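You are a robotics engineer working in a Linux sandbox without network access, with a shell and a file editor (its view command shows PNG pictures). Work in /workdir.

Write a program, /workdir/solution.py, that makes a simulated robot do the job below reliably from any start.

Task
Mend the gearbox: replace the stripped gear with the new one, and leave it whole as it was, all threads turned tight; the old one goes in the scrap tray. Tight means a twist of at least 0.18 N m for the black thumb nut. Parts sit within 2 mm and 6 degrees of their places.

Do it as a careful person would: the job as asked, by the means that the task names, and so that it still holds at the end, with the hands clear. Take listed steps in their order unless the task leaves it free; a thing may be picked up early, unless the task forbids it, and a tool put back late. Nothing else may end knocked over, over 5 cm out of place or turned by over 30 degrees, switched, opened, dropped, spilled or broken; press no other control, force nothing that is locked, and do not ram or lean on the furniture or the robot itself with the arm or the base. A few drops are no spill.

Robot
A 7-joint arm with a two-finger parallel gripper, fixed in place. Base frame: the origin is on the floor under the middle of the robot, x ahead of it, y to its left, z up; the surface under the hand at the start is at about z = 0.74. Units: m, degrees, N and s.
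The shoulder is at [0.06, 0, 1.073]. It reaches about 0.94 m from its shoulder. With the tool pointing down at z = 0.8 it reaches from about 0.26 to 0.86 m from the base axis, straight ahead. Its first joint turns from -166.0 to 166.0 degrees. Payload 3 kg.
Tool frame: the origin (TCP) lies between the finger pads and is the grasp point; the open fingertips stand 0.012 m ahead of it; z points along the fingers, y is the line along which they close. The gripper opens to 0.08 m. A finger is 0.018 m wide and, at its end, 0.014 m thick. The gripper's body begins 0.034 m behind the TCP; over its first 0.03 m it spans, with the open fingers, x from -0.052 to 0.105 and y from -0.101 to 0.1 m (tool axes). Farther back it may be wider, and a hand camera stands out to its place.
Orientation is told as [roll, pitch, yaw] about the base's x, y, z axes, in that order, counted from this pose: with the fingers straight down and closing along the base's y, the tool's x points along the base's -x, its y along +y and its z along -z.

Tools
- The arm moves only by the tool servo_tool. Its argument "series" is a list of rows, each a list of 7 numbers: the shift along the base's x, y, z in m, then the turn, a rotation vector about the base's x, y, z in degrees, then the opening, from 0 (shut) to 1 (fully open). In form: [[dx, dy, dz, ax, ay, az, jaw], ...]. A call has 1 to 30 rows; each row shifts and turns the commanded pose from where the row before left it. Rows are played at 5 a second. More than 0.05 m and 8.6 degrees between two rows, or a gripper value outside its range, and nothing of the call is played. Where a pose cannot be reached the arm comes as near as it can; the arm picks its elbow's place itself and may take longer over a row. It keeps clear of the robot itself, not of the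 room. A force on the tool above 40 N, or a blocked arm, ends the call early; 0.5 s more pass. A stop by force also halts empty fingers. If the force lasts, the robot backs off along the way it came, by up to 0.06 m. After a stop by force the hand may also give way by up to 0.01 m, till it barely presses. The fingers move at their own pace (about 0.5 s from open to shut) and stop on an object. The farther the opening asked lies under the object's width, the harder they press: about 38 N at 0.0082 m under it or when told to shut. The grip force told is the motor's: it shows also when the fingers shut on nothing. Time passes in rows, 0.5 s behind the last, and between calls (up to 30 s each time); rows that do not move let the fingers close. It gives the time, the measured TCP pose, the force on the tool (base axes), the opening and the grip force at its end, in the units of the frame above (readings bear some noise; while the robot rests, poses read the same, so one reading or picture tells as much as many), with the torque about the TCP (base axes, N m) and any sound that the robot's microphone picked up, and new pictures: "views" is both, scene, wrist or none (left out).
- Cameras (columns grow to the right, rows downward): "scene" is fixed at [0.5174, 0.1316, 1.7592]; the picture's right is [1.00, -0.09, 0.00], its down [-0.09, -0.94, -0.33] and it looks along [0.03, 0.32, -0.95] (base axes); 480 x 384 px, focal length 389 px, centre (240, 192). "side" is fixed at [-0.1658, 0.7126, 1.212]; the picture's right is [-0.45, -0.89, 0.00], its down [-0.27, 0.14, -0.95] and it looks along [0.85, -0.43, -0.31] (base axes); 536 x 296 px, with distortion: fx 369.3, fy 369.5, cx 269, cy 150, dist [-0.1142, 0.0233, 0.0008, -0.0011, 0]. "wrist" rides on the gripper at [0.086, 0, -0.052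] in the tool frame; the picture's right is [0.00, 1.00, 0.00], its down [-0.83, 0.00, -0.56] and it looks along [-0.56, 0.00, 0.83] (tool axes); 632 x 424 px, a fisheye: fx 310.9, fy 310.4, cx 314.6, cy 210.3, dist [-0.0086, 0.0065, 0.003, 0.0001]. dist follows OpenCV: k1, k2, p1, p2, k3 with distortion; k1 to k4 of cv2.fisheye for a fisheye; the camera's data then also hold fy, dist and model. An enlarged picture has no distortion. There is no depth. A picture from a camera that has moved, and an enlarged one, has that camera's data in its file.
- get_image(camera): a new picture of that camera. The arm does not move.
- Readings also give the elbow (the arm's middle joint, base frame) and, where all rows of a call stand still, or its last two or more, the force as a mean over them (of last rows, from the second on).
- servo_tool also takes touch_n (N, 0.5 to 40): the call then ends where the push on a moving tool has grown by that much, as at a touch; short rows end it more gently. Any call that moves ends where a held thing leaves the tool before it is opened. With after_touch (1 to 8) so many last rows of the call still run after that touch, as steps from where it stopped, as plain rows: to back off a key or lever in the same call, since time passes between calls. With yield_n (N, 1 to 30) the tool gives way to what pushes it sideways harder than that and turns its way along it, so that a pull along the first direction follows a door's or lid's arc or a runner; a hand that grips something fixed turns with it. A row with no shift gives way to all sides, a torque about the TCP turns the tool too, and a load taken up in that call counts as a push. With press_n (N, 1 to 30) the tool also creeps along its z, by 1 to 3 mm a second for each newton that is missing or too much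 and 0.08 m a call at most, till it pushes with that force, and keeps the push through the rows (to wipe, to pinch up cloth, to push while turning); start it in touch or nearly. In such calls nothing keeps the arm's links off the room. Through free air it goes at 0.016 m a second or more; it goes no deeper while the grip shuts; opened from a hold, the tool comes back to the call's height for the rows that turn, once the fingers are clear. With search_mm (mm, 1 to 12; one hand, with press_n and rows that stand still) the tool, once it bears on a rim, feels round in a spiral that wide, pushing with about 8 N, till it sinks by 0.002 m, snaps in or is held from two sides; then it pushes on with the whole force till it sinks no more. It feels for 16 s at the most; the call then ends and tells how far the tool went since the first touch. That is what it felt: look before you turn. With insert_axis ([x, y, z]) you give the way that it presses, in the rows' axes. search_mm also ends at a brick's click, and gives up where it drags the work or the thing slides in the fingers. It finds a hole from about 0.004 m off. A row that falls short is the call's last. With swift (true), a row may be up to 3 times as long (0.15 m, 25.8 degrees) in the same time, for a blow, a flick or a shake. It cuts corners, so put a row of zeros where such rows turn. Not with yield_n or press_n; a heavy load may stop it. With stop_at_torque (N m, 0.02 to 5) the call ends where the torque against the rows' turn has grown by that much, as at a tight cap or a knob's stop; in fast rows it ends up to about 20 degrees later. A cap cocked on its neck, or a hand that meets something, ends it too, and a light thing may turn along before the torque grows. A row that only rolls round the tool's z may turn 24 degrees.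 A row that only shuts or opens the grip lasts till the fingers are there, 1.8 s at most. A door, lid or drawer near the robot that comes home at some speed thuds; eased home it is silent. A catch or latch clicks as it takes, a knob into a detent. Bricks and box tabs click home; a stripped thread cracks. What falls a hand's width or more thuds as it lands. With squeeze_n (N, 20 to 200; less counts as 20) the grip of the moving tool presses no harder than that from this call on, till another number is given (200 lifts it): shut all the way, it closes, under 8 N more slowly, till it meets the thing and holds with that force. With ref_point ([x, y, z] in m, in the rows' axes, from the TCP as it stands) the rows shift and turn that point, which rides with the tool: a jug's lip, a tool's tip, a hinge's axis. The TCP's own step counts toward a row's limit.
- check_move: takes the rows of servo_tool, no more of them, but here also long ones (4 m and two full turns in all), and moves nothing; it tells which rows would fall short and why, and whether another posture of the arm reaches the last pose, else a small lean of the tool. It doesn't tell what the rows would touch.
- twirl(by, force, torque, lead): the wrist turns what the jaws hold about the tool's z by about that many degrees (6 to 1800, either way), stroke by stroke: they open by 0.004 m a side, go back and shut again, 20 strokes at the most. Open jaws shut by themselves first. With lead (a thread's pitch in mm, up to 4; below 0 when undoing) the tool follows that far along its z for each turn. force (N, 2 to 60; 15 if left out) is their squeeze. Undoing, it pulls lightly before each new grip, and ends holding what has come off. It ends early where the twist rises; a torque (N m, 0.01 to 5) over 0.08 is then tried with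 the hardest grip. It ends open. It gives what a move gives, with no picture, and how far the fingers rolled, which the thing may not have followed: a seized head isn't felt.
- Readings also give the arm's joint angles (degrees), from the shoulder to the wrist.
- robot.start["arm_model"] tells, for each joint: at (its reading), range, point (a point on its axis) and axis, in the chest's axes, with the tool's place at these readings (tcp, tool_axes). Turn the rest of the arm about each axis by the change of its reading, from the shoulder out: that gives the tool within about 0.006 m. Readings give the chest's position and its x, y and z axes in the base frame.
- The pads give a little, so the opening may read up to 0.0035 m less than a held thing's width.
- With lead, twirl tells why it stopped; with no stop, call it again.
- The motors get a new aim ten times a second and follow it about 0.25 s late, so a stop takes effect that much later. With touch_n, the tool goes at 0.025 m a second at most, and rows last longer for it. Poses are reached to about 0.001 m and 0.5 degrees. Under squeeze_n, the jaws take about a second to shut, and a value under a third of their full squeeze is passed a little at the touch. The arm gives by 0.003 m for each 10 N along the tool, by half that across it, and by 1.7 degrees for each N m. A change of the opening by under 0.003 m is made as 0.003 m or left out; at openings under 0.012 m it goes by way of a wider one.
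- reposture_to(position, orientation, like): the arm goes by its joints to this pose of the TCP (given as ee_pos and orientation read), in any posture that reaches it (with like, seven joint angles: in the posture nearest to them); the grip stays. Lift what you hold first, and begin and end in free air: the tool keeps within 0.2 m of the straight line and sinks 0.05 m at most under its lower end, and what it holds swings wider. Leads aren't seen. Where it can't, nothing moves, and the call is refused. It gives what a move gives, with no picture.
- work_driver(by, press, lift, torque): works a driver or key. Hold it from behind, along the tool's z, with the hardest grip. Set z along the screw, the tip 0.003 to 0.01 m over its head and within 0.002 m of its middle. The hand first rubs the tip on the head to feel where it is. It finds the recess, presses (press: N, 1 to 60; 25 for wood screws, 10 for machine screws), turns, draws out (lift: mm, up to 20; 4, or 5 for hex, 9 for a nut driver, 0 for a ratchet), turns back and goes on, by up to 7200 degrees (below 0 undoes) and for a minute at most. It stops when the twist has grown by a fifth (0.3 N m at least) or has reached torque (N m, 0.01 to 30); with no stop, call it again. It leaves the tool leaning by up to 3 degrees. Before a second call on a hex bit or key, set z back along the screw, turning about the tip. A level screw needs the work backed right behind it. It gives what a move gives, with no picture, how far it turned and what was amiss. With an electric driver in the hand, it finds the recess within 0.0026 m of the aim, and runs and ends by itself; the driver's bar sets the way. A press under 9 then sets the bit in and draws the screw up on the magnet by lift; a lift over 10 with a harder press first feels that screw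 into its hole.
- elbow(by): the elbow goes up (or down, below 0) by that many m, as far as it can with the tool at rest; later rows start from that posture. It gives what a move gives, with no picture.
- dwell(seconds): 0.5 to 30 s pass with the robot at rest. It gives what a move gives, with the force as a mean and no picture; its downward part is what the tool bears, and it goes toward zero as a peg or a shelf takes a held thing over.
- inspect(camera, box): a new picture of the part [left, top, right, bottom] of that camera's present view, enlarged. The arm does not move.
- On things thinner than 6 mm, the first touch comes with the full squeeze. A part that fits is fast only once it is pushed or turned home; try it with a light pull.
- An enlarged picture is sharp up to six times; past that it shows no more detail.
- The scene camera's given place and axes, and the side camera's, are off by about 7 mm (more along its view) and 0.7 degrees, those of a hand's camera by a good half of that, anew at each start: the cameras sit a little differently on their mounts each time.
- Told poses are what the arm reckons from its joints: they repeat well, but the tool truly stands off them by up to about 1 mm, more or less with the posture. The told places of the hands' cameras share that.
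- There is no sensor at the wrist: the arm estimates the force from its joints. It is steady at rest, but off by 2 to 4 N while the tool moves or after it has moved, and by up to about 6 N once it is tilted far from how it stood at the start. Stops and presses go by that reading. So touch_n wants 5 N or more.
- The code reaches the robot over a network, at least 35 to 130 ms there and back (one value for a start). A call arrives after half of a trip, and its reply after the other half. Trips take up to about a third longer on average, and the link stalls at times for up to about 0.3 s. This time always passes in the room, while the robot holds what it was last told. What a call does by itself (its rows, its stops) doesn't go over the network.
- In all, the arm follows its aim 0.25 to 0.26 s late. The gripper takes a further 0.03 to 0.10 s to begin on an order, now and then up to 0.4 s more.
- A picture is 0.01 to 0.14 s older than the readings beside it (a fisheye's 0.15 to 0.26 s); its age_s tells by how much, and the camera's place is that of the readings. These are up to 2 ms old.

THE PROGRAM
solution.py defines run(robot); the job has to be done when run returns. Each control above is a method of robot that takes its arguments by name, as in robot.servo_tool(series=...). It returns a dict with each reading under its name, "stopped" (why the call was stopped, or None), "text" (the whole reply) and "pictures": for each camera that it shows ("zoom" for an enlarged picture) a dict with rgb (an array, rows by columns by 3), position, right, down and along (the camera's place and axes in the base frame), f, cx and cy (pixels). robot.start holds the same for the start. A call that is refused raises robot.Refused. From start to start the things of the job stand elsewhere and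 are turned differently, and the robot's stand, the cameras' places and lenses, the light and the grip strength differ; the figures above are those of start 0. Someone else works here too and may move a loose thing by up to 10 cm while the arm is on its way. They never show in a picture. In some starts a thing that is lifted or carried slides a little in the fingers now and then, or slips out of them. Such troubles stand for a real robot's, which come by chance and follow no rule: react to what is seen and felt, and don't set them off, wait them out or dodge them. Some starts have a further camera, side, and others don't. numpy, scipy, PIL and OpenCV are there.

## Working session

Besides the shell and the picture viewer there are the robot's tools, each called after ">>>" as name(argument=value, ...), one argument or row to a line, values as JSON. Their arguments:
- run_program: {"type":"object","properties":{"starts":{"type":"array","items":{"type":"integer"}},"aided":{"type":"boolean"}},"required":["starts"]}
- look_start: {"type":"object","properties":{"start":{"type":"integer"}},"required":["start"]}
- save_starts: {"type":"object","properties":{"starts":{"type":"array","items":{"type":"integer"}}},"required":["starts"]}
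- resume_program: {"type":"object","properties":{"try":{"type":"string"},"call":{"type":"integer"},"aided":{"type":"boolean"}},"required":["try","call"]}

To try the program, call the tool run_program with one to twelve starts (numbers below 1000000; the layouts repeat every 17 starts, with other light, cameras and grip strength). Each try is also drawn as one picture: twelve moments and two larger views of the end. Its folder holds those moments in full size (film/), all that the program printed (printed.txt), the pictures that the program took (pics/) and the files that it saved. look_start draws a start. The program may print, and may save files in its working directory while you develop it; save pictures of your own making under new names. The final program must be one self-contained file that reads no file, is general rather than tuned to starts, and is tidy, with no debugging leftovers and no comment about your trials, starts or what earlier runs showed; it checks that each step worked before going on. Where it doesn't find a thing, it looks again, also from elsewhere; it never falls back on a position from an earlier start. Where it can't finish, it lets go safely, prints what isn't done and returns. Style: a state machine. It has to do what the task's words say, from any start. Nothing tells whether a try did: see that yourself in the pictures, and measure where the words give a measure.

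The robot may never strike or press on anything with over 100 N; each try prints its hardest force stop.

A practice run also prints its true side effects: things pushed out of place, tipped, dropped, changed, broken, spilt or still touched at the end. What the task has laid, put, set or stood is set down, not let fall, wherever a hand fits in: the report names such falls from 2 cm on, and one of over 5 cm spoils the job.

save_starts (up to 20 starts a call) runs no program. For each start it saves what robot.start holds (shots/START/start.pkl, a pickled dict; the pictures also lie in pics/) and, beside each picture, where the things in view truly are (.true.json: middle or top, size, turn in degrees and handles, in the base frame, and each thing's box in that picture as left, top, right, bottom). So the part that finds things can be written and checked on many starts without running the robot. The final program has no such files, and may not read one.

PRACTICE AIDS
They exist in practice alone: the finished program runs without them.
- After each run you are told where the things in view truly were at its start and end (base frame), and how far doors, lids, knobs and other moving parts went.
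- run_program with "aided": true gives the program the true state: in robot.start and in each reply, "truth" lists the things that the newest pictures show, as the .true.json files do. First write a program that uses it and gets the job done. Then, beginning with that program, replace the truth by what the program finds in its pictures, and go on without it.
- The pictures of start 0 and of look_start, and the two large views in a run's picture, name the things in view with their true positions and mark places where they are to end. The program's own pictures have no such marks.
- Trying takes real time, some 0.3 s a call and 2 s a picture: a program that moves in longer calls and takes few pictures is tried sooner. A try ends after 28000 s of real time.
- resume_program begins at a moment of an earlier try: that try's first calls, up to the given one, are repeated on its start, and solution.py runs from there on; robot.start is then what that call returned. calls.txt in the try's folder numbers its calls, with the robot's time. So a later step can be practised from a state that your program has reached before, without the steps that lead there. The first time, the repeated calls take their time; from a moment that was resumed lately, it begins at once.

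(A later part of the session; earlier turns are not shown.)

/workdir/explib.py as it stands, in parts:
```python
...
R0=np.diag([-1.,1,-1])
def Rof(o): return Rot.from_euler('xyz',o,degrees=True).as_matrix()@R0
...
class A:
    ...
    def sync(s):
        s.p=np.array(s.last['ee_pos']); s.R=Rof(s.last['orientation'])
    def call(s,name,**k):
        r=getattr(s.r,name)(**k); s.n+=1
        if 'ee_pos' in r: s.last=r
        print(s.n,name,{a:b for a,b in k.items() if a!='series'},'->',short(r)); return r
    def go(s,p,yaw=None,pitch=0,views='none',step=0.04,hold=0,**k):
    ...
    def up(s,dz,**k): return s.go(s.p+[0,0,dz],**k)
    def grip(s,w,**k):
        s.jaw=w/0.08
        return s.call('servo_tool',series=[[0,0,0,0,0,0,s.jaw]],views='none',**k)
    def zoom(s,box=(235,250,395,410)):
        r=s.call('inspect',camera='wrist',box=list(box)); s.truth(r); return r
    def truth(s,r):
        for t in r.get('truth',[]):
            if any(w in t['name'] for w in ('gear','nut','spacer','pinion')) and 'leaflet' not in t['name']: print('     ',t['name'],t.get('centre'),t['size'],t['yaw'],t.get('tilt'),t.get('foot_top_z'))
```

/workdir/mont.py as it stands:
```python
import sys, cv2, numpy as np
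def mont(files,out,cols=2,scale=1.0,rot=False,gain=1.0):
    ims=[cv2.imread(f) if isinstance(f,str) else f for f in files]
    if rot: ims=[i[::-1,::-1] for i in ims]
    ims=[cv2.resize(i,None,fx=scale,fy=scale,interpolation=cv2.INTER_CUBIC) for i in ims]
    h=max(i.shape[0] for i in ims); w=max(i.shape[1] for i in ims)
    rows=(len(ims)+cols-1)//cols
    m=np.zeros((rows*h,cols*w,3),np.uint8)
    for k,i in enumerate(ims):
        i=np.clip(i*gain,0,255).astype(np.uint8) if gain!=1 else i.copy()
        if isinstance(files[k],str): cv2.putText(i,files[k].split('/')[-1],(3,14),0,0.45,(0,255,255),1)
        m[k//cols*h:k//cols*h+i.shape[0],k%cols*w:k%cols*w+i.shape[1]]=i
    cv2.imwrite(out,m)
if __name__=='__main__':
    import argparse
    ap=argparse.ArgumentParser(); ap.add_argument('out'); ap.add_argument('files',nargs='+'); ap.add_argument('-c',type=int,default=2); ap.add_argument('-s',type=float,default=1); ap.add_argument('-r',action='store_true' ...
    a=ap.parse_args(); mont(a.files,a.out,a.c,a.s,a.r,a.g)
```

View /workdir/tmp/a.png

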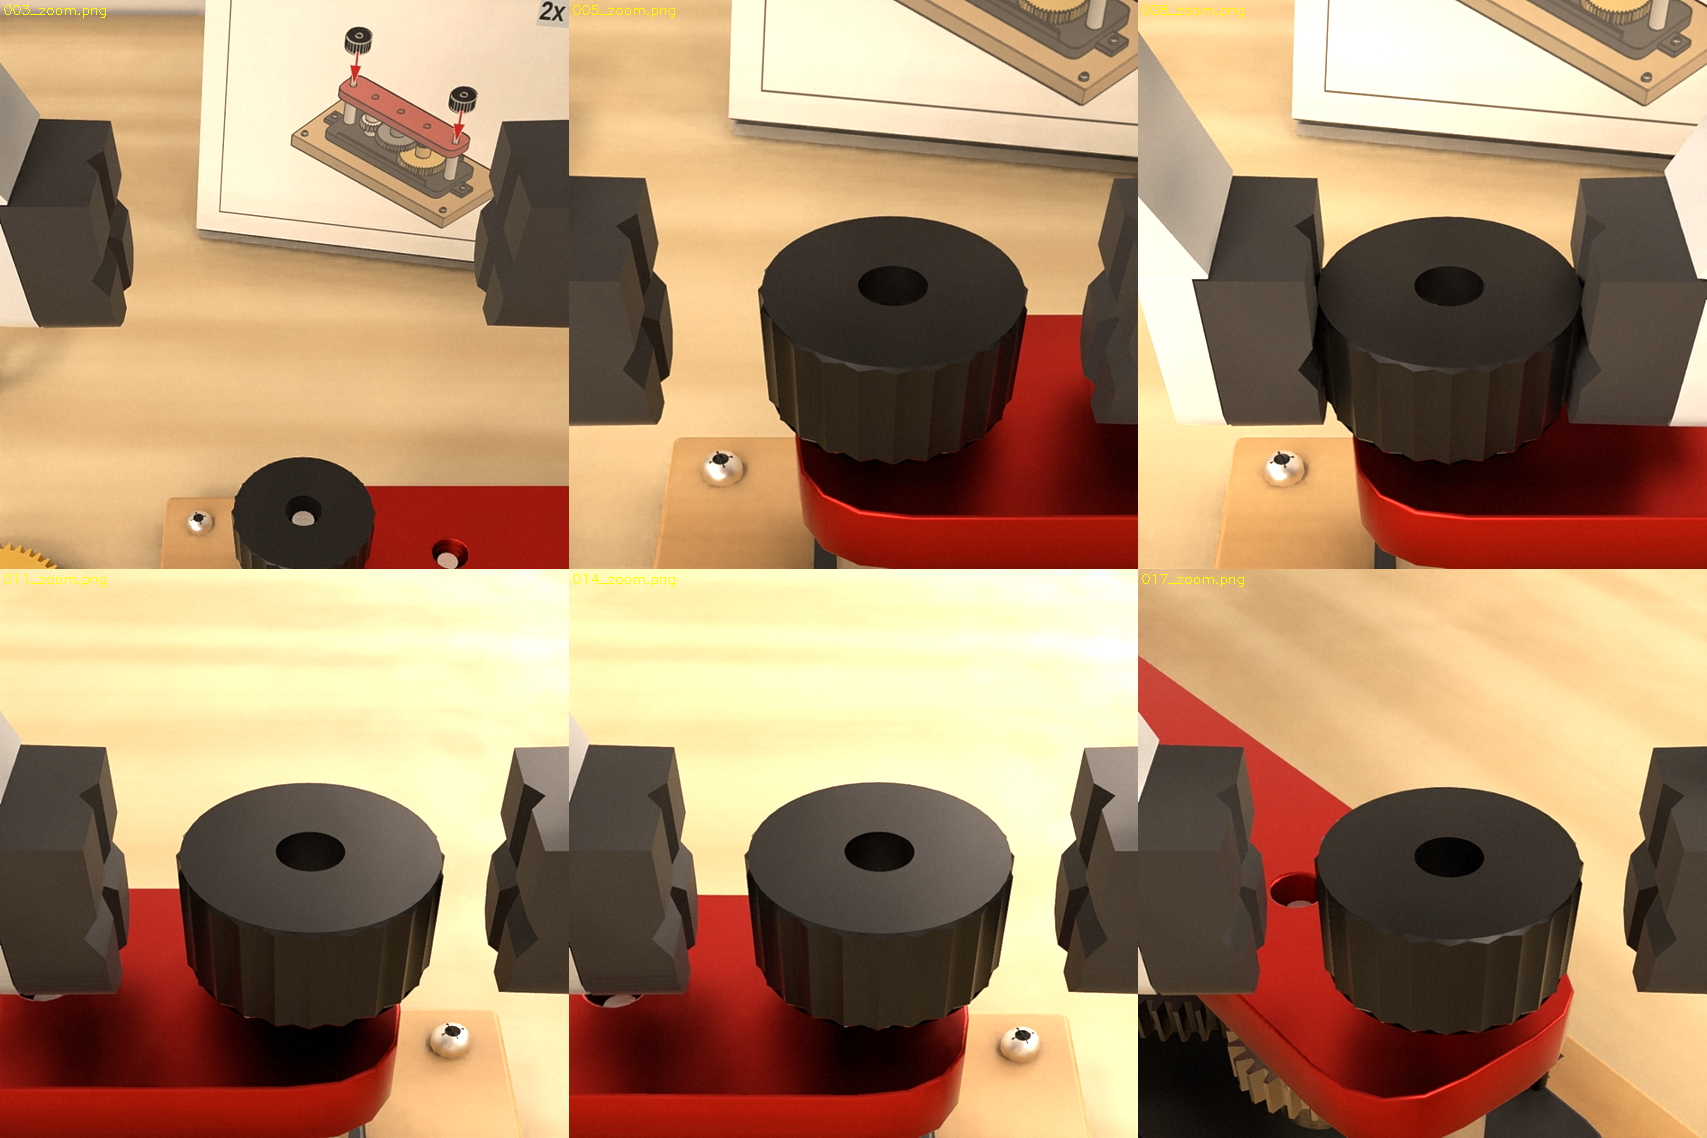

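```bash
cd /workdir; cat > e1.py <<'EOF'
def run(robot):
    print(robot.start.keys())
    r=robot.dwell(seconds=0.5); robot.start.update(r)
    a=A(robot)
    def roll(deg,jaw,dz=0):
        n=int(np.ceil(abs(deg)/23.9)); return [[0,0,dz/n,0,0,deg/n,jaw]]*n
    j7=a.last['joint angles'][6]
    # yaw + means j7 -
    a.call('servo_tool',series=roll(j7-90,0.45),views='none',squeeze_n=25)
    for k in range(7):
        r=a.call('servo_tool',series=[[0,0,0,0,0,0,0.0]]+roll(270,0.0,0.00075)+[[0,0,0,0,0,0,0]]*2,views='none')
        r=a.call('servo_tool',series=[[0,0,0.002,0,0,0,0.0]]+[[0,0,0,0,0,0,0]]*2,views='none')
        a.truth(a.call('get_image',camera='wrist'))
        r=a.call('servo_tool',series=[[0,0,-0.002,0,0,0,0.0],[0,0,0,0,0,0,0.0],[0,0,0,0,0,0,0.45]]+roll(-270,0.45),views='none')
    a.zoom()
EOF
cat explib.py e1.py > solution.py; cat runs/003_start8/calls.txt
```

```text
1 2.5 s servo_tool
2 3.5 s servo_tool
3 3.6 s inspect
4 5.0 s servo_tool
5 5.0 s inspect
6 6.3 s servo_tool
7 6.4 s inspect
8 30.0 s twirl
9 30.0 s inspect
10 62.6 s twirl
11 62.6 s inspect
12 136.7 s twirl
13 136.7 s inspect
```

>>> resume_program(
  try="003_start8",
  call=12,
  aided=true,
)

```text
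start 8: the program ran to its end; ended at 204 s after 31 calls; force stops 0; side effects: none; picture: runs/004_start8/film.png
truly, at the start (base frame, m): new gear middle [0.651, 0.14, 0.75], turned -170.0 degrees; double gear middle [0.64, -0.007, 0.774], turned -90.0 degrees; input pinion middle [0.64, 0.027, 0.774], turned -90.0 degrees; gearbox top plate middle [0.64, -0.012, 0.794], turned -90.0 degrees; black thumb nut middle [0.64, 0.056, 0.805], turned -90.0 degrees; black thumb nut middle [0.64, -0.08, 0.805], turned -90.0 degrees; stripped gear middle [0.64, -0.042, 0.77], turned -90.0 degrees; scrap tray top [0.625, -0.22, 0.744], turned 33.0 degrees; long side board middle [0.535, 0.298, 0.761], turned -90.0 degrees
truly, at the end (base frame, m): new gear middle [0.651, 0.14, 0.75], turned -170.0 degrees; double gear middle [0.64, -0.007, 0.774], turned -90.0 degrees; input pinion middle [0.64, 0.027, 0.774], turned -90.0 degrees; gearbox top plate middle [0.64, -0.012, 0.794], turned -90.0 degrees; black thumb nut middle [0.64, 0.056, 0.811], turned -133.0 degrees; black thumb nut middle [0.64, -0.08, 0.805], turned -90.0 degrees; stripped gear middle [0.64, -0.042, 0.77], turned -90.0 degrees; scrap tray top [0.625, -0.22, 0.744], turned 33.0 degrees; canopy hoop middle [0.795, 0.172, 0.763], turned -90.0 degrees; canopy hoop middle [0.795, 0.216, 0.763], turned -90.0 degrees; mudguard middle [0.635, 0.303, 0.756], turned -90.0 degrees; long side board middle [0.579, 0.298, 0.761], turned -90.0 degrees; mudguard middle [0.693, 0.303, 0.756], turned -90.0 degrees; long side board middle [0.535, 0.298, 0.761], turned -90.0 degrees; short end board middle [0.747, 0.313, 0.756], turned 0.0 degrees; scrap tray middle [0.625, -0.22, 0.751],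 turned 33.0 degrees
'none'} -> clock: 195.1 | ee_pos: [0.6399, 0.0558, 0.8242] | orientation: [-0.4, 0.4, -57.9] | wrist_force: [0.2, 2.6, 2.0] | moment: [-0.21, 0.01, -0.06] | opening: 0.0357 | grasp_force: 0.1 | joint angles: [15.0, 28.5, -9.3, 119.5, 8.5, 33.1, 57.5]
26 servo_tool {'views': 'none'} -> clock: 199.0 | ee_pos: [0.6403, 0.0558, 0.8253] | orientation: [-0.4, 0.3, -147.8] | wrist_force: [0.3, 2.4, 1.3] | mean force: [0.83, 2.22, 1.32] | moment: [-0.1, 0.11, -0.13] | opening: 0.0245 | grasp_force: 23.7 | joint angles: [-35.3, 36.6, 40.5, 118.0, -37.4, 38.7, -182.3]
27 servo_tool {'views': 'none'} -> clock: 200.2 | ee_pos: [0.6399, 0.0556, 0.8273] | orientation: [-0.4, 0.3, -147.8] | wrist_force: [-0.9, 3.8, 1.5] | mean force: [-0.9, 3.78, 1.36] | moment: [-0.28, -0.03, -0.23] | opening: 0.0245 | grasp_force: 24.6 | joint angles: [-35.4, 36.4, 40.7, 118.0, -37.2, 38.9, -182.4]
28 get_image {'camera': 'wrist'} -> taken
      new gear [0.651, 0.14, 0.75] [0.049, 0.047, 0.02] -170.0 0 [0.74, 0.76]
      double gear [0.64, -0.007, 0.774] [0.043, 0.042, 0.029] -90.0 0 [0.76, 0.789]
      input pinion [0.64, 0.027, 0.774] [0.023, 0.022, 0.029] -90.0 0 [0.76, 0.789]
      gearbox top plate [0.64, -0.012, 0.794] [0.156, 0.034, 0.008] -90.0 0 [0.79, 0.798]
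      black thumb nut [0.64, 0.056, 0.814] [0.026, 0.026, 0.014] -133.0 0 [0.807, 0.821]
      black thumb nut [0.64, -0.08, 0.805] [0.026, 0.026, 0.014] -90.0 0 [0.798, 0.812]
      stripped gear [0.64, -0.042, 0.77] [0.049, 0.047, 0.02] -90.0 0 [0.76, 0.78]
29 servo_tool {'views': 'none'} -> clock: 203.8 | ee_pos: [0.6395, 0.0556, 0.8253] | orientation: [-0.6, 0.2, -58.2] | wrist_force: [1.0, 4.3, 1.5] | moment: [-0.35, 0.13, -0.08] | opening: 0.0364 | grasp_force: 0.0 | joint angles: [15.2, 28.4, -9.5, 119.5, 8.1, 33.4, 58.2]
30 inspect {'camera': 'wrist', 'box': [235, 250, 395, 410]} -> 3.15 times; it has an f, cx and cy of its own
      new gear [0.651, 0.14, 0.75] [0.049, 0.047, 0.02] -170.0 0 [0.74, 0.76]
      double gear [0.64, -0.007, 0.774] [0.043, 0.042, 0.029] -90.0 0 [0.76, 0.789]
      input pinion [0.64, 0.027, 0.774] [0.023, 0.022, 0.029] -90.0 0 [0.76, 0.789]
      gearbox top plate [0.64, -0.012, 0.794] [0.156, 0.034, 0.008] -90.0 0 [0.79, 0.798]
      black thumb nut [0.64, 0.056, 0.811] [0.026, 0.026, 0.014] -133.0 0 [0.804, 0.818]
      black thumb nut [0.64, -0.08, 0.805] [0.026, 0.026, 0.014] -90.0 0 [0.798, 0.812]
      stripped gear [0.64, -0.042, 0.77] [0.049, 0.047, 0.02] -90.0 0 [0.76, 0.78]
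```

```bash
cd /workdir; ls runs; grep -v -E '^      (new|double|input|gearbox|stripped)|-0.08, 0.805' $(ls -d runs/* | tail -1)/printed.txt | cut -c1-330
```

```text
002_start8
003_start8
004_start8
dict_keys(['stopped', 'text', 'clock', 'ee_pos', 'orientation', 'wrist_force', 'mean force', 'moment', 'opening', 'grasp_force', 'joint angles', 'elbow', 'chest position', 'chest axes', 'fingers rolled', 'strokes', 'truth', 'pictures', 'arm_model'])
1 servo_tool {'views': 'none', 'squeeze_n': 25} -> clock: 141.0 | ee_pos: [0.6401, 0.0557, 0.8172] | orientation: [-0.4, 0.7, -57.7] | wrist_force: [0.8, 4.2, 1.8] | moment: [-0.29, 0.04, -0.02] | opening: 0.0364 | grasp_force: 0.0 | joint angles: [15.6, 29.6, -9.9, 119.1, 9.8, 32.7, 56.4]
2 servo_tool {'views': 'none'} -> clock: 144.9 | ee_pos: [0.6402, 0.0556, 0.818] | orientation: [-0.2, 0.4, -147.6] | wrist_force: [0.5, 3.0, 1.4] | mean force: [0.38, 3.1, 0.81] | moment: [-0.42, -0.03, -0.01] | opening: 0.0248 | grasp_force: 23.3 | joint angles: [-35.0, 37.5, 40.0, 117.8, -38.6, 38.0, -181.6]
3 servo_tool {'views': 'none'} -> clock: 146.1 | ee_pos: [0.6401, 0.0556, 0.818] | orientation: [-0.3, 0.4, -147.7] | wrist_force: [1.2, 4.2, -4.8] | mean force: [1.55, 4.26, -4.49] | moment: [-0.54, -0.06, 0.0] | opening: 0.0248 | grasp_force: 23.7 | joint angles: [-35.0, 37.5, 40.0, 117.8, -38.6, 38.1, -181.6]
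4 get_image {'camera': 'wrist'} -> taken
      black thumb nut [0.64, 0.056, 0.81] [0.026, 0.026, 0.014] 49.0 0 [0.803, 0.817]
5 servo_tool {'views': 'none'} -> clock: 150.1 | ee_pos: [0.6402, 0.0558, 0.8185] | orientation: [-0.3, 0.2, -57.8] | wrist_force: [0.2, 2.9, 0.7] | moment: [-0.16, 0.06, -0.08] | opening: 0.0357 | grasp_force: 0.2 | joint angles: [15.7, 29.3, -9.9, 119.4, 9.2, 32.3, 57.0]
6 servo_tool {'views': 'none'} -> clock: 154.2 | ee_pos: [0.6396, 0.0555, 0.8192] | orientation: [-0.5, 0.1, -147.5] | wrist_force: [0.6, 3.3, 2.1] | mean force: [0.66, 3.12, 2.28] | moment: [-0.23, 0.23, -0.19] | opening: 0.0248 | grasp_force: 24.4 | joint angles: [-35.2, 37.6, 40.4, 117.6, -38.3, 38.8, -182.0]
7 servo_tool {'views': 'none'} -> clock: 155.4 | ee_pos: [0.64, 0.0557, 0.8212] | orientation: [-0.5, 0.1, -147.6] | wrist_force: [1.2, 3.7, 2.6] | mean force: [1.04, 3.61, 2.62] | moment: [-0.33, 0.21, -0.24] | opening: 0.0248 | grasp_force: 24.1 | joint angles: [-35.4, 37.3, 40.6, 117.7, -38.1, 38.9, -182.1]
8 get_image {'camera': 'wrist'} -> taken
      black thumb nut [0.64, 0.056, 0.813] [0.026, 0.026, 0.014] -41.0 0 [0.806, 0.82]
9 servo_tool {'views': 'none'} -> clock: 159.2 | ee_pos: [0.6396, 0.055, 0.8195] | orientation: [-0.3, 0.3, -58.1] | wrist_force: [1.2, 2.6, 2.6] | moment: [-0.2, 0.09, 0.04] | opening: 0.0357 | grasp_force: 0.0 | joint angles: [15.4, 29.1, -9.7, 119.5, 9.0, 32.5, 57.4]
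10 servo_tool {'views': 'none'} -> clock: 163.1 | ee_pos: [0.64, 0.0556, 0.8205] | orientation: [-0.5, 0.6, -147.7] | wrist_force: [0.9, 4.4, 3.0] | mean force: [0.68, 4.08, 2.38] | moment: [-0.33, 0.09, -0.03] | opening: 0.0248 | grasp_force: 25.1 | joint angles: [-35.5, 37.4, 40.6, 117.9, -38.2, 38.2, -182.0]
11 servo_tool {'views': 'none'} -> clock: 164.2 | ee_pos: [0.6401, 0.0555, 0.8224] | orientation: [-0.5, 0.6, -147.7] | wrist_force: [1.8, 4.2, 1.7] | mean force: [1.61, 4.07, 1.79] | moment: [-0.4, 0.16, -0.15] | opening: 0.0248 | grasp_force: 24.2 | joint angles: [-35.7, 37.1, 40.7, 118.0, -38.0, 38.4, -182.1]
12 get_image {'camera': 'wrist'} -> taken
      black thumb nut [0.64, 0.056, 0.814] [0.026, 0.026, 0.014] -132.0 0 [0.807, 0.821]
13 servo_tool {'views': 'none'} -> clock: 168.0 | ee_pos: [0.6397, 0.055, 0.8203] | orientation: [-0.6, 0.4, -58.2] | wrist_force: [-0.1, 2.5, 0.8] | moment: [-0.15, 0.04, 0.04] | opening: 0.0357 | grasp_force: 0.1 | joint angles: [15.3, 29.0, -9.6, 119.4, 8.8, 32.9, 57.6]
14 servo_tool {'views': 'none'} -> clock: 172.0 | ee_pos: [0.6402, 0.0557, 0.8215] | orientation: [-0.3, 0.4, -147.7] | wrist_force: [0.2, 2.6, 1.3] | mean force: [0.3, 2.75, 1.72] | moment: [-0.24, -0.02, 0.03] | opening: 0.0248 | grasp_force: 24.6 | joint angles: [-35.3, 37.2, 40.4, 117.9, -38.2, 38.5, -181.8]
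15 servo_tool {'views': 'none'} -> clock: 173.1 | ee_pos: [0.64, 0.0559, 0.8238] | orientation: [-0.3, 0.4, -147.8] | wrist_force: [-0.2, 2.0, 1.0] | mean force: [-0.15, 2.04, 1.12] | moment: [-0.21, -0.03, -0.04] | opening: 0.0248 | grasp_force: 24.3 | joint angles: [-35.4, 36.9, 40.6, 118.0, -37.9, 38.6, -181.9]
16 get_image {'camera': 'wrist'} -> taken
      black thumb nut [0.64, 0.056, 0.814] [0.026, 0.026, 0.014] 138.0 0 [0.807, 0.821]
17 servo_tool {'views': 'none'} -> clock: 177.0 | ee_pos: [0.64, 0.056, 0.8218] | orientation: [-0.5, 0.5, -58.0] | wrist_force: [0.6, 3.2, 1.4] | moment: [-0.21, 0.0, -0.03] | opening: 0.0357 | grasp_force: 0.0 | joint angles: [15.1, 28.9, -9.4, 119.3, 8.7, 33.1, 57.5]
18 servo_tool {'views': 'none'} -> clock: 181.0 | ee_pos: [0.6401, 0.0558, 0.823] | orientation: [-0.3, 0.2, -147.6] | wrist_force: [0.6, 3.7, 0.8] | mean force: [0.61, 3.29, 1.0] | moment: [-0.34, 0.1, -0.06] | opening: 0.0248 | grasp_force: 25.3 | joint angles: [-35.2, 37.0, 40.5, 117.8, -37.9, 38.8, -182.1]
19 servo_tool {'views': 'none'} -> clock: 182.1 | ee_pos: [0.6405, 0.0558, 0.8251] | orientation: [-0.3, 0.2, -147.7] | wrist_force: [0.5, 3.2, 0.8] | mean force: [0.63, 3.22, 0.63] | moment: [-0.3, 0.19, -0.16] | opening: 0.0248 | grasp_force: 25.6 | joint angles: [-35.3, 36.8, 40.7, 117.8, -37.6, 39.0, -182.2]
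20 get_image {'camera': 'wrist'} -> taken
      black thumb nut [0.64, 0.056, 0.814] [0.026, 0.026, 0.014] 48.0 0 [0.807, 0.821]
21 servo_tool {'views': 'none'} -> clock: 185.9 | ee_pos: [0.6399, 0.0553, 0.8232] | orientation: [-0.5, 0.4, -58.2] | wrist_force: [0.9, 3.9, -0.4] | moment: [-0.25, 0.15, 0.02] | opening: 0.0357 | grasp_force: 0.1 | joint angles: [15.1, 28.7, -9.5, 119.4, 8.7, 33.2, 57.7]
22 servo_tool {'views': 'none'} -> clock: 190.0 | ee_pos: [0.6401, 0.0558, 0.8245] | orientation: [-0.4, 0.2, -147.4] | wrist_force: [0.9, 1.9, 0.6] | mean force: [0.73, 1.7, 0.94] | moment: [-0.1, 0.14, -0.03] | opening: 0.0248 | grasp_force: 25.4 | joint angles: [-35.3, 36.8, 40.6, 117.8, -37.6, 38.9, -182.5]
23 servo_tool {'views': 'none'} -> clock: 191.1 | ee_pos: [0.6403, 0.0556, 0.8261] | orientation: [-0.3, 0.2, -147.5] | wrist_force: [0.3, 3.2, 0.5] | mean force: [0.2, 3.0, 0.73] | moment: [-0.22, -0.02, -0.02] | opening: 0.0248 | grasp_force: 24.9 | joint angles: [-35.4, 36.6, 40.7, 117.9, -37.4, 39.0, -182.5]
24 get_image {'camera': 'wrist'} -> taken
      black thumb nut [0.64, 0.056, 0.814] [0.026, 0.026, 0.014] -43.0 1 [0.807, 0.821]
25 servo_tool {'views': 'none'} -> clock: 195.1 | ee_pos: [0.6399, 0.0558, 0.8242] | orientation: [-0.4, 0.4, -57.9] | wrist_force: [0.2, 2.6, 2.0] | moment: [-0.21, 0.01, -0.06] | opening: 0.0357 | grasp_force: 0.1 | joint angles: [15.0, 28.5, -9.3, 119.5, 8.5, 33.1, 57.5]
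26 servo_tool {'views': 'none'} -> clock: 199.0 | ee_pos: [0.6403, 0.0558, 0.8253] | orientation: [-0.4, 0.3, -147.8] | wrist_force: [0.3, 2.4, 1.3] | mean force: [0.83, 2.22, 1.32] | moment: [-0.1, 0.11, -0.13] | opening: 0.0245 | grasp_force: 23.7 | joint angles: [-35.3, 36.6, 40.5, 118.0, -37.4, 38.7, -182.3]
27 servo_tool {'views': 'none'} -> clock: 200.2 | ee_pos: [0.6399, 0.0556, 0.8273] | orientation: [-0.4, 0.3, -147.8] | wrist_force: [-0.9, 3.8, 1.5] | mean force: [-0.9, 3.78, 1.36] | moment: [-0.28, -0.03, -0.23] | opening: 0.0245 | grasp_force: 24.6 | joint angles: [-35.4, 36.4, 40.7, 118.0, -37.2, 38.9, -182.4]
28 get_image {'camera': 'wrist'} -> taken
      black thumb nut [0.64, 0.056, 0.814] [0.026, 0.026, 0.014] -133.0 0 [0.807, 0.821]
29 servo_tool {'views': 'none'} -> clock: 203.8 | ee_pos: [0.6395, 0.0556, 0.8253] | orientation: [-0.6, 0.2, -58.2] | wrist_force: [1.0, 4.3, 1.5] | moment: [-0.35, 0.13, -0.08] | opening: 0.0364 | grasp_force: 0.0 | joint angles: [15.2, 28.4, -9.5, 119.5, 8.1, 33.4, 58.2]
30 inspect {'camera': 'wrist', 'box': [235, 250, 395, 410]} -> 3.15 times; it has an f, cx and cy of its own
      black thumb nut [0.64, 0.056, 0.811] [0.026, 0.026, 0.014] -133.0 0 [0.804, 0.818]
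```

```bash
cd /workdir; cat >> explib.py <<'EOF'
    def roll(s,deg,jaw=None,dz=0):
        n=int(np.ceil(abs(deg)/23.9)); return [[0,0,dz/n,0,0,deg/n,s.jaw if jaw is None else jaw]]*n
    def turn_to(s,yaw):
        "absolute yaw chosen by j7"
        pass
    def fine(s,p,yaw,n=2):
        for i in range(n):
            s.sync(); 
            R=Rot.from_euler('z',yaw,degrees=True).as_matrix()@R0
            if np.linalg.norm(s.p-p)<0.0002 and Rot.from_matrix(R@s.R.T).magnitude()<0.003: break
            s.go(p,yaw,hold=1)
    def box(s,P,half):
        "zoom about world point P"
        R=Rof(s.last['orientation']); c=np.array(s.last['ee_pos'])+R@np.array([0.086,0,-0.052])
        d=R.T@(np.array(P)-c); x=d[1]; y=d@np.array([-0.828,0,-0.561]); z=d@np.array([-0.561,0,0.828])
        th=np.arctan2(np.hypot(x,y),z); k=310.9*th/np.hypot(x,y); u=314.6+k*x; v=210.3+k*y
        h=max(53,310*half/np.linalg.norm(d))
        u=np.clip(u,h,632-h); v=np.clip(v,h,424-h)
        return s.call('inspect',camera='wrist',box=[int(u-h),int(v-h),int(u+h),int(v+h)])
EOF
cat > e1.py <<'EOF'
def run(robot):
    r=robot.dwell(seconds=0.5); robot.start.update(r)
    a=A(robot)
    def place(p,yaw):
        a.go([p[0],p[1],a.p[2]],yaw); a.go([p[0],p[1],p[2]+0.006]); a.go([p[0],p[1],p[2]-0.004],touch_n=6,step=0.002)
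    a.jaw=0.45
    a.go([0.64,0.056,0.8185],0); a.grip(0,squeeze_n=30); a.up(0.04); a.zoom()
    place([0.53,0.07,0.754],0); a.grip(0.04); a.up(0.06); a.box([0.53,0.07,0.75],0.025)
    a.up(0.06)
    a.go([0.64,-0.08,0.87],-58); a.fine(np.array([0.64,-0.08,0.87]),-58); a.go([0.64,-0.08,0.812],step=0.02)
    a.jaw=0.45
    a.call('servo_tool',series=a.roll(-30),views='none')
    for k in range(10):
        r=a.call('servo_tool',series=[[0,0,0,0,0,0,0.0]]+a.roll(240,0.0,0.00067)+[[0,0,0,0,0,0,0]]*1,views='none',squeeze_n=60 if k==0 else 25)
        z0=r['ee_pos'][2]
        if k>=7:
            r=a.call('servo_tool',series=[[0,0,0.003,0,0,0,0.0]]+[[0,0,0,0,0,0,0]]*1,views='none')
            if r['ee_pos'][2]-z0>0.002: break
            a.call('servo_tool',series=[[0,0,-0.003,0,0,0,0.0]],views='none')
        r=a.call('servo_tool',series=[[0,0,0,0,0,0,0.45]]+a.roll(-240,0.45),views='none')
    a.jaw=0; a.sync(); a.up(0.04); a.call('servo_tool',series=a.roll(-150),views='none'); a.sync()
    place([0.53,-0.09,0.754],0); a.grip(0.06); a.up(0.12)
    a.go([0.64,-0.012,0.87],0); a.box([0.64,0.056,0.80],0.025); a.box([0.64,-0.012,0.79],0.09)
    a.go([0.64,-0.012,0.87],90); a.fine(np.array([0.64,-0.012,0.87]),90); a.box([0.64,-0.012,0.79],0.09)
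    a.go([0.64,-0.012,0.80],step=0.02); a.grip(0,squeeze_n=40); a.up(0.03,step=0.005); a.truth(a.call('get_image',camera='wrist')); a.up(0.02)
    a.zoom((165,124,465,424))
    place([0.46,-0.012,0.752],90); a.grip(0.06); a.up(0.12)
    a.go([0.64,-0.012,0.86],0); a.truth(a.box([0.64,-0.012,0.78],0.085))
    a.go([0.58,-0.012,0.82],0,-15); a.box([0.64,-0.025,0.78],0.045);  a.box([0.64,0.04,0.78],0.045)
    a.go([0.64,-0.012,0.86],0)
EOF
cat explib.py e1.py > solution.py; tail -3 runs/004_start8/calls.txt
```

```text
41 200.2 s get_image
42 203.8 s servo_tool
43 203.8 s inspect
```

>>> resume_program(
  try="004_start8",
  call=21,
  aided=true,
)

```text
start 8: the program crashed; ended at 234 s after 38 calls; force stops 0; side effects: none; picture: runs/005_start8/film.png
truly, at the start (base frame, m): new gear middle [0.651, 0.14, 0.75], turned -170.0 degrees; double gear middle [0.64, -0.007, 0.774], turned -90.0 degrees; input pinion middle [0.64, 0.027, 0.774], turned -90.0 degrees; gearbox top plate middle [0.64, -0.012, 0.794], turned -90.0 degrees; black thumb nut middle [0.64, 0.056, 0.805], turned -90.0 degrees; black thumb nut middle [0.64, -0.08, 0.805], turned -90.0 degrees; stripped gear middle [0.64, -0.042, 0.77], turned -90.0 degrees; scrap tray top [0.625, -0.22, 0.744], turned 33.0 degrees; long side board middle [0.535, 0.298, 0.761], turned -90.0 degrees
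truly, at the end (base frame, m): new gear middle [0.651, 0.14, 0.75], turned -170.0 degrees; double gear middle [0.64, -0.007, 0.774], turned -90.0 degrees; input pinion middle [0.64, 0.027, 0.774], turned -90.0 degrees; gearbox top plate middle [0.64, -0.012, 0.794], turned -90.0 degrees; black thumb nut middle [0.533, 0.071, 0.747], turned -43.0 degrees; black thumb nut middle [0.64, -0.08, 0.805], turned -90.0 degrees; stripped gear middle [0.64, -0.042, 0.77], turned -90.0 degrees; scrap tray top [0.625, -0.22, 0.744], turned 33.0 degrees; scrap tray middle [0.625, -0.22, 0.751], turned 33.0 degrees; gearbox leaflet middle [0.883, -0.131, 0.873], turned -101.0 degrees; canopy hoop middle [0.795, 0.172, 0.763], turned -90.0 degrees; long side board middle [0.535, 0.298, 0.761], turned -90.0 degrees; long side board middle [0.579, 0.298, 0.761], turned -90.0 degrees; canopy hoop middle [0.795, 0.216, 0.763], turned -90.0 degrees; mudguard middle [0.635, 0.303, 0.756], turned -90.0 degrees; mudguard middle [0.693, 0.303, 0.756], turned -90.0 degrees
9, 81.4, -208.7]
33 servo_tool {'views': 'none'} -> clock: 226.9 | ee_pos: [0.5443, 0.0491, 0.872] | orientation: [-0.1, 0.5, -96.1] | wrist_force: [0.8, 2.5, 3.1] | moment: [-0.25, 0.29, 0.01] | opening: 0.0 | grasp_force: 8.7 | joint angles: [-78.1, 89.0, 90.4, 133.1, -88.6, 89.2, -208.9]
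34 servo_tool {'views': 'none'} -> clock: 229.0 | ee_pos: [0.5445, 0.0494, 0.8721] | orientation: [-0.2, 0.2, 113.6] | wrist_force: [0.5, 3.1, 1.4] | moment: [-0.22, 0.1, 0.02] | opening: 0.0 | grasp_force: 8.9 | joint angles: [-77.5, 74.9, 86.7, 133.4, -81.3, 77.3, -59.1]
35 servo_tool {'views': 'none'} -> clock: 232.6 | ee_pos: [0.5304, -0.0788, 0.8725] | orientation: [-0.2, -0.1, 9.5] | wrist_force: [1.9, 3.5, 1.4] | moment: [-0.14, 0.27, -0.23] | opening: 0.0 | grasp_force: 8.8 | joint angles: [-93.9, 68.5, 85.4, 135.4, -77.7, 71.7, 29.2] | the forearm leant on something, up to 14 N | stops so far: 1 | stopped in row 15: the arm was blocked; the commanded pose is now the measured one
36 servo_tool {'views': 'none'} -> clock: 233.4 | ee_pos: [0.5305, -0.079, 0.8593] | orientation: [-0.3, 0.0, 9.7] | wrist_force: [0.2, 0.5, 2.3] | moment: [-0.05, 0.16, -0.06] | opening: 0.0 | grasp_force: 9.3 | joint angles: [-93.2, 68.6, 83.5, 135.3, -79.1, 70.6, 29.3] | the forearm leant on something, up to 17 N | stops so far: 2 | stopped in row 2: the arm was blocked; the commanded pose is now the measured one
Traceback (most recent call last):
  File "solution.py", line 76, in run
    place([0.53,-0.09,0.754],0); a.grip(0.06); a.up(0.12)
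    ~~~~~^^^^^^^^^^^^^^^^^^^^^^
  File "solution.py", line 59, in place
    a.go([p[0],p[1],a.p[2]],yaw); a.go([p[0],p[1],p[2]+0.006]); a.go([p[0],p[1],p[2]-0.004],touch_n=6,step=0.002)
                                                                ~~~~^^^^^^^^^^^^^^^^^^^^^^^^^^^^^^^^^^^^^^^^^^^^^
  File "solution.py", line 24, in go
    r=s.call('servo_tool',series=rows,views=views,**k); s.p=np.array(p,float); s.R=R
  File "solution.py", line 15, in call
    r=getattr(s.r,name)(**k); s.n+=1
Refused: the rows must be a list of 1 to 30 entries
```

```bash
cd /workdir; cat > pr.sh <<'EOF'
d=${1:-$(ls -d runs/* | tail -1)}
sed -E 's/\| joint angles.*//; s/.views.: .none.,? ?//; s/wrist_force/F/; s/orientation/o/; s/grasp_force/g/; s/servo_tool/sv/; s/\| mean force: [^|]*//' $d/printed.txt
EOF
sh pr.sh
```

```text
1 sv {} -> clock: 158.5 | ee_pos: [0.6402, 0.054, 0.8213] | o: [-0.4, 0.4, -101.8] | F: [1.2, 2.5, 1.2] | moment: [-0.14, 0.18, -0.06] | opening: 0.0357 | g: 0.0 
2 sv {'squeeze_n': 30} -> clock: 160.2 | ee_pos: [0.6402, 0.0554, 0.8212] | o: [-0.3, 0.3, -101.9] | F: [0.3, 2.0, 1.9] | moment: [-0.21, 0.09, -0.03] | opening: 0.0252 | g: 25.6 
3 sv {} -> clock: 161.1 | ee_pos: [0.6399, 0.0554, 0.8609] | o: [-0.4, 0.4, -101.9] | F: [-0.5, 3.7, 1.0] | moment: [-0.3, -0.12, -0.17] | opening: 0.0252 | g: 25.7 
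4 inspect {'camera': 'wrist', 'box': [235, 250, 395, 410]} -> 3.15 times; it has an f, cx and cy of its own
      new gear [0.651, 0.14, 0.75] [0.049, 0.047, 0.02] -170.0 0 [0.74, 0.76]
      double gear [0.64, -0.007, 0.774] [0.043, 0.042, 0.029] -90.0 0 [0.76, 0.789]
      input pinion [0.64, 0.027, 0.774] [0.023, 0.022, 0.029] -90.0 0 [0.76, 0.789]
      gearbox top plate [0.64, -0.012, 0.794] [0.156, 0.034, 0.008] -90.0 0 [0.79, 0.798]
      black thumb nut [0.64, 0.056, 0.851] [0.026, 0.026, 0.014] -43.0 0 [0.844, 0.858]
      black thumb nut [0.64, -0.08, 0.805] [0.026, 0.026, 0.014] -90.0 0 [0.798, 0.812]
      stripped gear [0.64, -0.042, 0.77] [0.049, 0.047, 0.02] -90.0 0 [0.76, 0.78]
5 sv {} -> clock: 162.3 | ee_pos: [0.5296, 0.0693, 0.8603] | o: [-0.4, 0.3, -101.9] | F: [0.1, 2.3, 1.0] | moment: [-0.1, -0.02, -0.14] | opening: 0.0252 | g: 25.6 
6 sv {} -> clock: 163.5 | ee_pos: [0.5295, 0.0699, 0.7625] | o: [-0.2, 0.4, -101.9] | F: [-1.6, 1.9, 1.7] | moment: [-0.04, -0.16, -0.08] | opening: 0.0252 | g: 24.9 
7 sv {'touch_n': 6} -> clock: 164.8 | ee_pos: [0.5295, 0.0702, 0.7614] | o: [0.3, 0.6, -102.1] | F: [-2.6, 0.4, 2.4] | moment: [-0.01, -0.14, -0.06] | opening: 0.0252 | g: 24.9 
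8 sv {} -> clock: 165.8 | ee_pos: [0.5295, 0.0703, 0.7614] | o: [0.3, 0.7, -102.1] | F: [-1.7, 0.7, 4.5] | moment: [-0.05, -0.28, -0.03] | opening: 0.0401 | g: 0.0 
9 sv {} -> clock: 166.7 | ee_pos: [0.5297, 0.07, 0.8209] | o: [-0.1, 0.6, -102.1] | F: [0.3, 1.9, 0.4] | moment: [-0.17, -0.01, -0.19] | opening: 0.0401 | g: 0.0 
10 inspect {'camera': 'wrist', 'box': [262, 163, 368, 269]} -> 5.83 times; it has an f, cx and cy of its own
11 sv {} -> clock: 167.7 | ee_pos: [0.5296, 0.0695, 0.8811] | o: [-0.1, 0.6, -102.1] | F: [0.4, 1.3, 0.1] | moment: [-0.07, 0.07, -0.11] | opening: 0.0401 | g: 0.1 
12 sv {} -> clock: 168.6 | ee_pos: [0.5445, 0.049, 0.8795] | o: [-0.2, 0.5, -96.2] | F: [2.0, 2.0, -0.4] | moment: [-0.1, 0.31, -0.22] | opening: 0.0401 | g: 0.0 
13 sv {} -> clock: 169.4 | ee_pos: [0.5445, 0.0492, 0.8792] | o: [-0.3, 0.4, -96.3] | F: [1.5, 2.6, 0.3] | moment: [-0.14, 0.26, -0.17] | opening: 0.0401 | g: 0.1 
14 sv {} -> clock: 170.1 | ee_pos: [0.5446, 0.0492, 0.8792] | o: [-0.3, 0.4, -96.3] | F: [1.3, 2.4, 0.2] | moment: [-0.12, 0.25, -0.17] | opening: 0.0401 | g: 0.1 
15 sv {} -> clock: 171.3 | ee_pos: [0.5444, 0.0493, 0.8215] | o: [-0.3, 0.4, -96.3] | F: [-0.6, 2.6, 2.4] | moment: [-0.13, 0.0, 0.06] | opening: 0.0401 | g: 0.2 
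16 sv {} -> clock: 172.4 | ee_pos: [0.5447, 0.0492, 0.8211] | o: [-0.2, 0.3, -126.4] | F: [-0.2, 1.6, 0.5] | moment: [-0.15, 0.05, -0.08] | opening: 0.036 | g: 0.0 
17 sv {'squeeze_n': 60} -> clock: 173.7 | ee_pos: [0.5449, 0.0494, 0.8218] | o: [-0.2, 0.4, -95.8] | F: [0.2, 1.7, 1.1] | moment: [0.11, 0.1, -0.13] | opening: 0.0 | g: 30.5 
18 sv {} -> clock: 176.9 | ee_pos: [0.5449, 0.0497, 0.8219] | o: [-0.1, 0.3, 23.5] | F: [0.7, 3.8, 1.4] | moment: [-0.27, 0.12, -0.05] | opening: 0.036 | g: 0.1 
19 sv {'squeeze_n': 25} -> clock: 181.0 | ee_pos: [0.5441, 0.0501, 0.8226] | o: [-0.3, 0.4, -95.7] | F: [1.7, 1.9, 1.3] | moment: [-0.07, 0.14, 0.04] | opening: 0.0 | g: 10.4 
20 sv {} -> clock: 184.2 | ee_pos: [0.5444, 0.0501, 0.8229] | o: [-0.2, 0.1, 23.7] | F: [1.7, 2.5, 1.4] | moment: [-0.26, 0.09, -0.17] | opening: 0.036 | g: 0.0 
21 sv {'squeeze_n': 25} -> clock: 188.3 | ee_pos: [0.5437, 0.05, 0.8236] | o: [-0.1, 0.4, -95.8] | F: [2.3, 0.8, 0.9] | moment: [-0.01, 0.26, -0.06] | opening: 0.0 | g: 8.2 
22 sv {} -> clock: 191.5 | ee_pos: [0.5442, 0.0498, 0.8236] | o: [-0.2, 0.1, 23.7] | F: [1.3, 2.5, 1.6] | moment: [-0.11, 0.25, -0.06] | opening: 0.036 | g: 0.0 
23 sv {'squeeze_n': 25} -> clock: 195.9 | ee_pos: [0.5443, 0.0501, 0.8244] | o: [0.0, 0.4, -95.8] | F: [0.8, 2.7, -0.2] | moment: [-0.1, 0.07, -0.06] | opening: 0.0 | g: 7.8 
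24 sv {} -> clock: 199.0 | ee_pos: [0.5442, 0.0496, 0.8247] | o: [-0.4, 0.2, 23.5] | F: [0.1, 4.1, 0.8] | moment: [-0.3, -0.06, -0.15] | opening: 0.036 | g: 0.1 
25 sv {'squeeze_n': 25} -> clock: 203.2 | ee_pos: [0.5442, 0.0501, 0.826] | o: [-0.1, 0.3, -95.8] | F: [2.0, 3.9, 1.4] | moment: [-0.28, 0.2, -0.18] | opening: 0.0 | g: 11.2 
26 sv {} -> clock: 206.3 | ee_pos: [0.5445, 0.0492, 0.8261] | o: [-0.1, 0.2, 23.8] | F: [0.3, 1.2, -0.3] | moment: [-0.16, 0.14, -0.14] | opening: 0.036 | g: 0.0 
27 sv {'squeeze_n': 25} -> clock: 210.5 | ee_pos: [0.5449, 0.0498, 0.8273] | o: [-0.2, 0.4, -96.1] | F: [1.4, 1.4, 0.8] | moment: [-0.14, 0.16, 0.0] | opening: 0.0 | g: 10.1 
28 sv {} -> clock: 213.6 | ee_pos: [0.5446, 0.0496, 0.8272] | o: [-0.2, 0.1, 23.5] | F: [-0.2, 2.6, 1.2] | moment: [-0.16, 0.07, -0.19] | opening: 0.036 | g: 0.1 
29 sv {'squeeze_n': 25} -> clock: 217.8 | ee_pos: [0.5449, 0.0493, 0.8286] | o: [0.0, 0.4, -96.2] | F: [-0.6, 1.9, 0.5] | moment: [-0.12, -0.08, -0.14] | opening: 0.0 | g: 32.8 
30 sv {} -> clock: 220.9 | ee_pos: [0.5447, 0.0498, 0.8285] | o: [-0.1, 0.1, 23.7] | F: [1.6, 4.1, 1.4] | moment: [-0.21, 0.22, 0.06] | opening: 0.036 | g: 0.1 
31 sv {'squeeze_n': 25} -> clock: 225.0 | ee_pos: [0.5442, 0.0492, 0.8289] | o: [-0.1, 0.5, -96.0] | F: [0.7, 2.4, 0.7] | moment: [-0.1, 0.22, -0.05] | opening: 0.0 | g: 9.3 
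32 sv {} -> clock: 226.0 | ee_pos: [0.5442, 0.0494, 0.832] | o: [-0.1, 0.5, -96.1] | F: [1.1, 3.0, 0.8] | moment: [-0.13, 0.22, -0.14] | opening: 0.0 | g: 9.3 
33 sv {} -> clock: 226.9 | ee_pos: [0.5443, 0.0491, 0.872] | o: [-0.1, 0.5, -96.1] | F: [0.8, 2.5, 3.1] | moment: [-0.25, 0.29, 0.01] | opening: 0.0 | g: 8.7 
34 sv {} -> clock: 229.0 | ee_pos: [0.5445, 0.0494, 0.8721] | o: [-0.2, 0.2, 113.6] | F: [0.5, 3.1, 1.4] | moment: [-0.22, 0.1, 0.02] | opening: 0.0 | g: 8.9 
35 sv {} -> clock: 232.6 | ee_pos: [0.5304, -0.0788, 0.8725] | o: [-0.2, -0.1, 9.5] | F: [1.9, 3.5, 1.4] | moment: [-0.14, 0.27, -0.23] | opening: 0.0 | g: 8.8 
36 sv {} -> clock: 233.4 | ee_pos: [0.5305, -0.079, 0.8593] | o: [-0.3, 0.0, 9.7] | F: [0.2, 0.5, 2.3] | moment: [-0.05, 0.16, -0.06] | opening: 0.0 | g: 9.3 
Traceback (most recent call last):
  File "solution.py", line 76, in run
    place([0.53,-0.09,0.754],0); a.grip(0.06); a.up(0.12)
    ~~~~~^^^^^^^^^^^^^^^^^^^^^^
  File "solution.py", line 59, in place
    a.go([p[0],p[1],a.p[2]],yaw); a.go([p[0],p[1],p[2]+0.006]); a.go([p[0],p[1],p[2]-0.004],touch_n=6,step=0.002)
                                                                ~~~~^^^^^^^^^^^^^^^^^^^^^^^^^^^^^^^^^^^^^^^^^^^^^
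  File "solution.py", line 24, in go
    r=s.call('sv',series=rows,views=views,**k); s.p=np.array(p,float); s.R=R
  File "solution.py", line 15, in call
    r=getattr(s.r,name)(**k); s.n+=1
Refused: the rows must be a list of 1 to 30 entries
```

```bash
cd /workdir
sed -n 20,36p runs/005_start8/calls.txt | tr '\n' ';'; ls runs/005_start8/pics | grep png | tr '\n' ' '; P=runs/005_start8/pics; python3 mont.py tmp/a.png $P/*_zoom.png -c 3 -r -s 0.8 -g 1.3
```

```text
20 155.4 s servo_tool;21 155.4 s get_image;22 156.5 s dwell;23 158.5 s servo_tool;24 160.2 s servo_tool;25 161.1 s servo_tool;26 161.2 s inspect;27 162.3 s servo_tool;28 163.5 s servo_tool;29 164.8 s servo_tool;30 165.8 s servo_tool;31 166.7 s servo_tool;32 166.8 s inspect;33 167.7 s servo_tool;34 168.6 s servo_tool;35 169.4 s servo_tool;36 170.1 s servo_tool;030_wrist.png 035_zoom.png 042_zoom.png 
```

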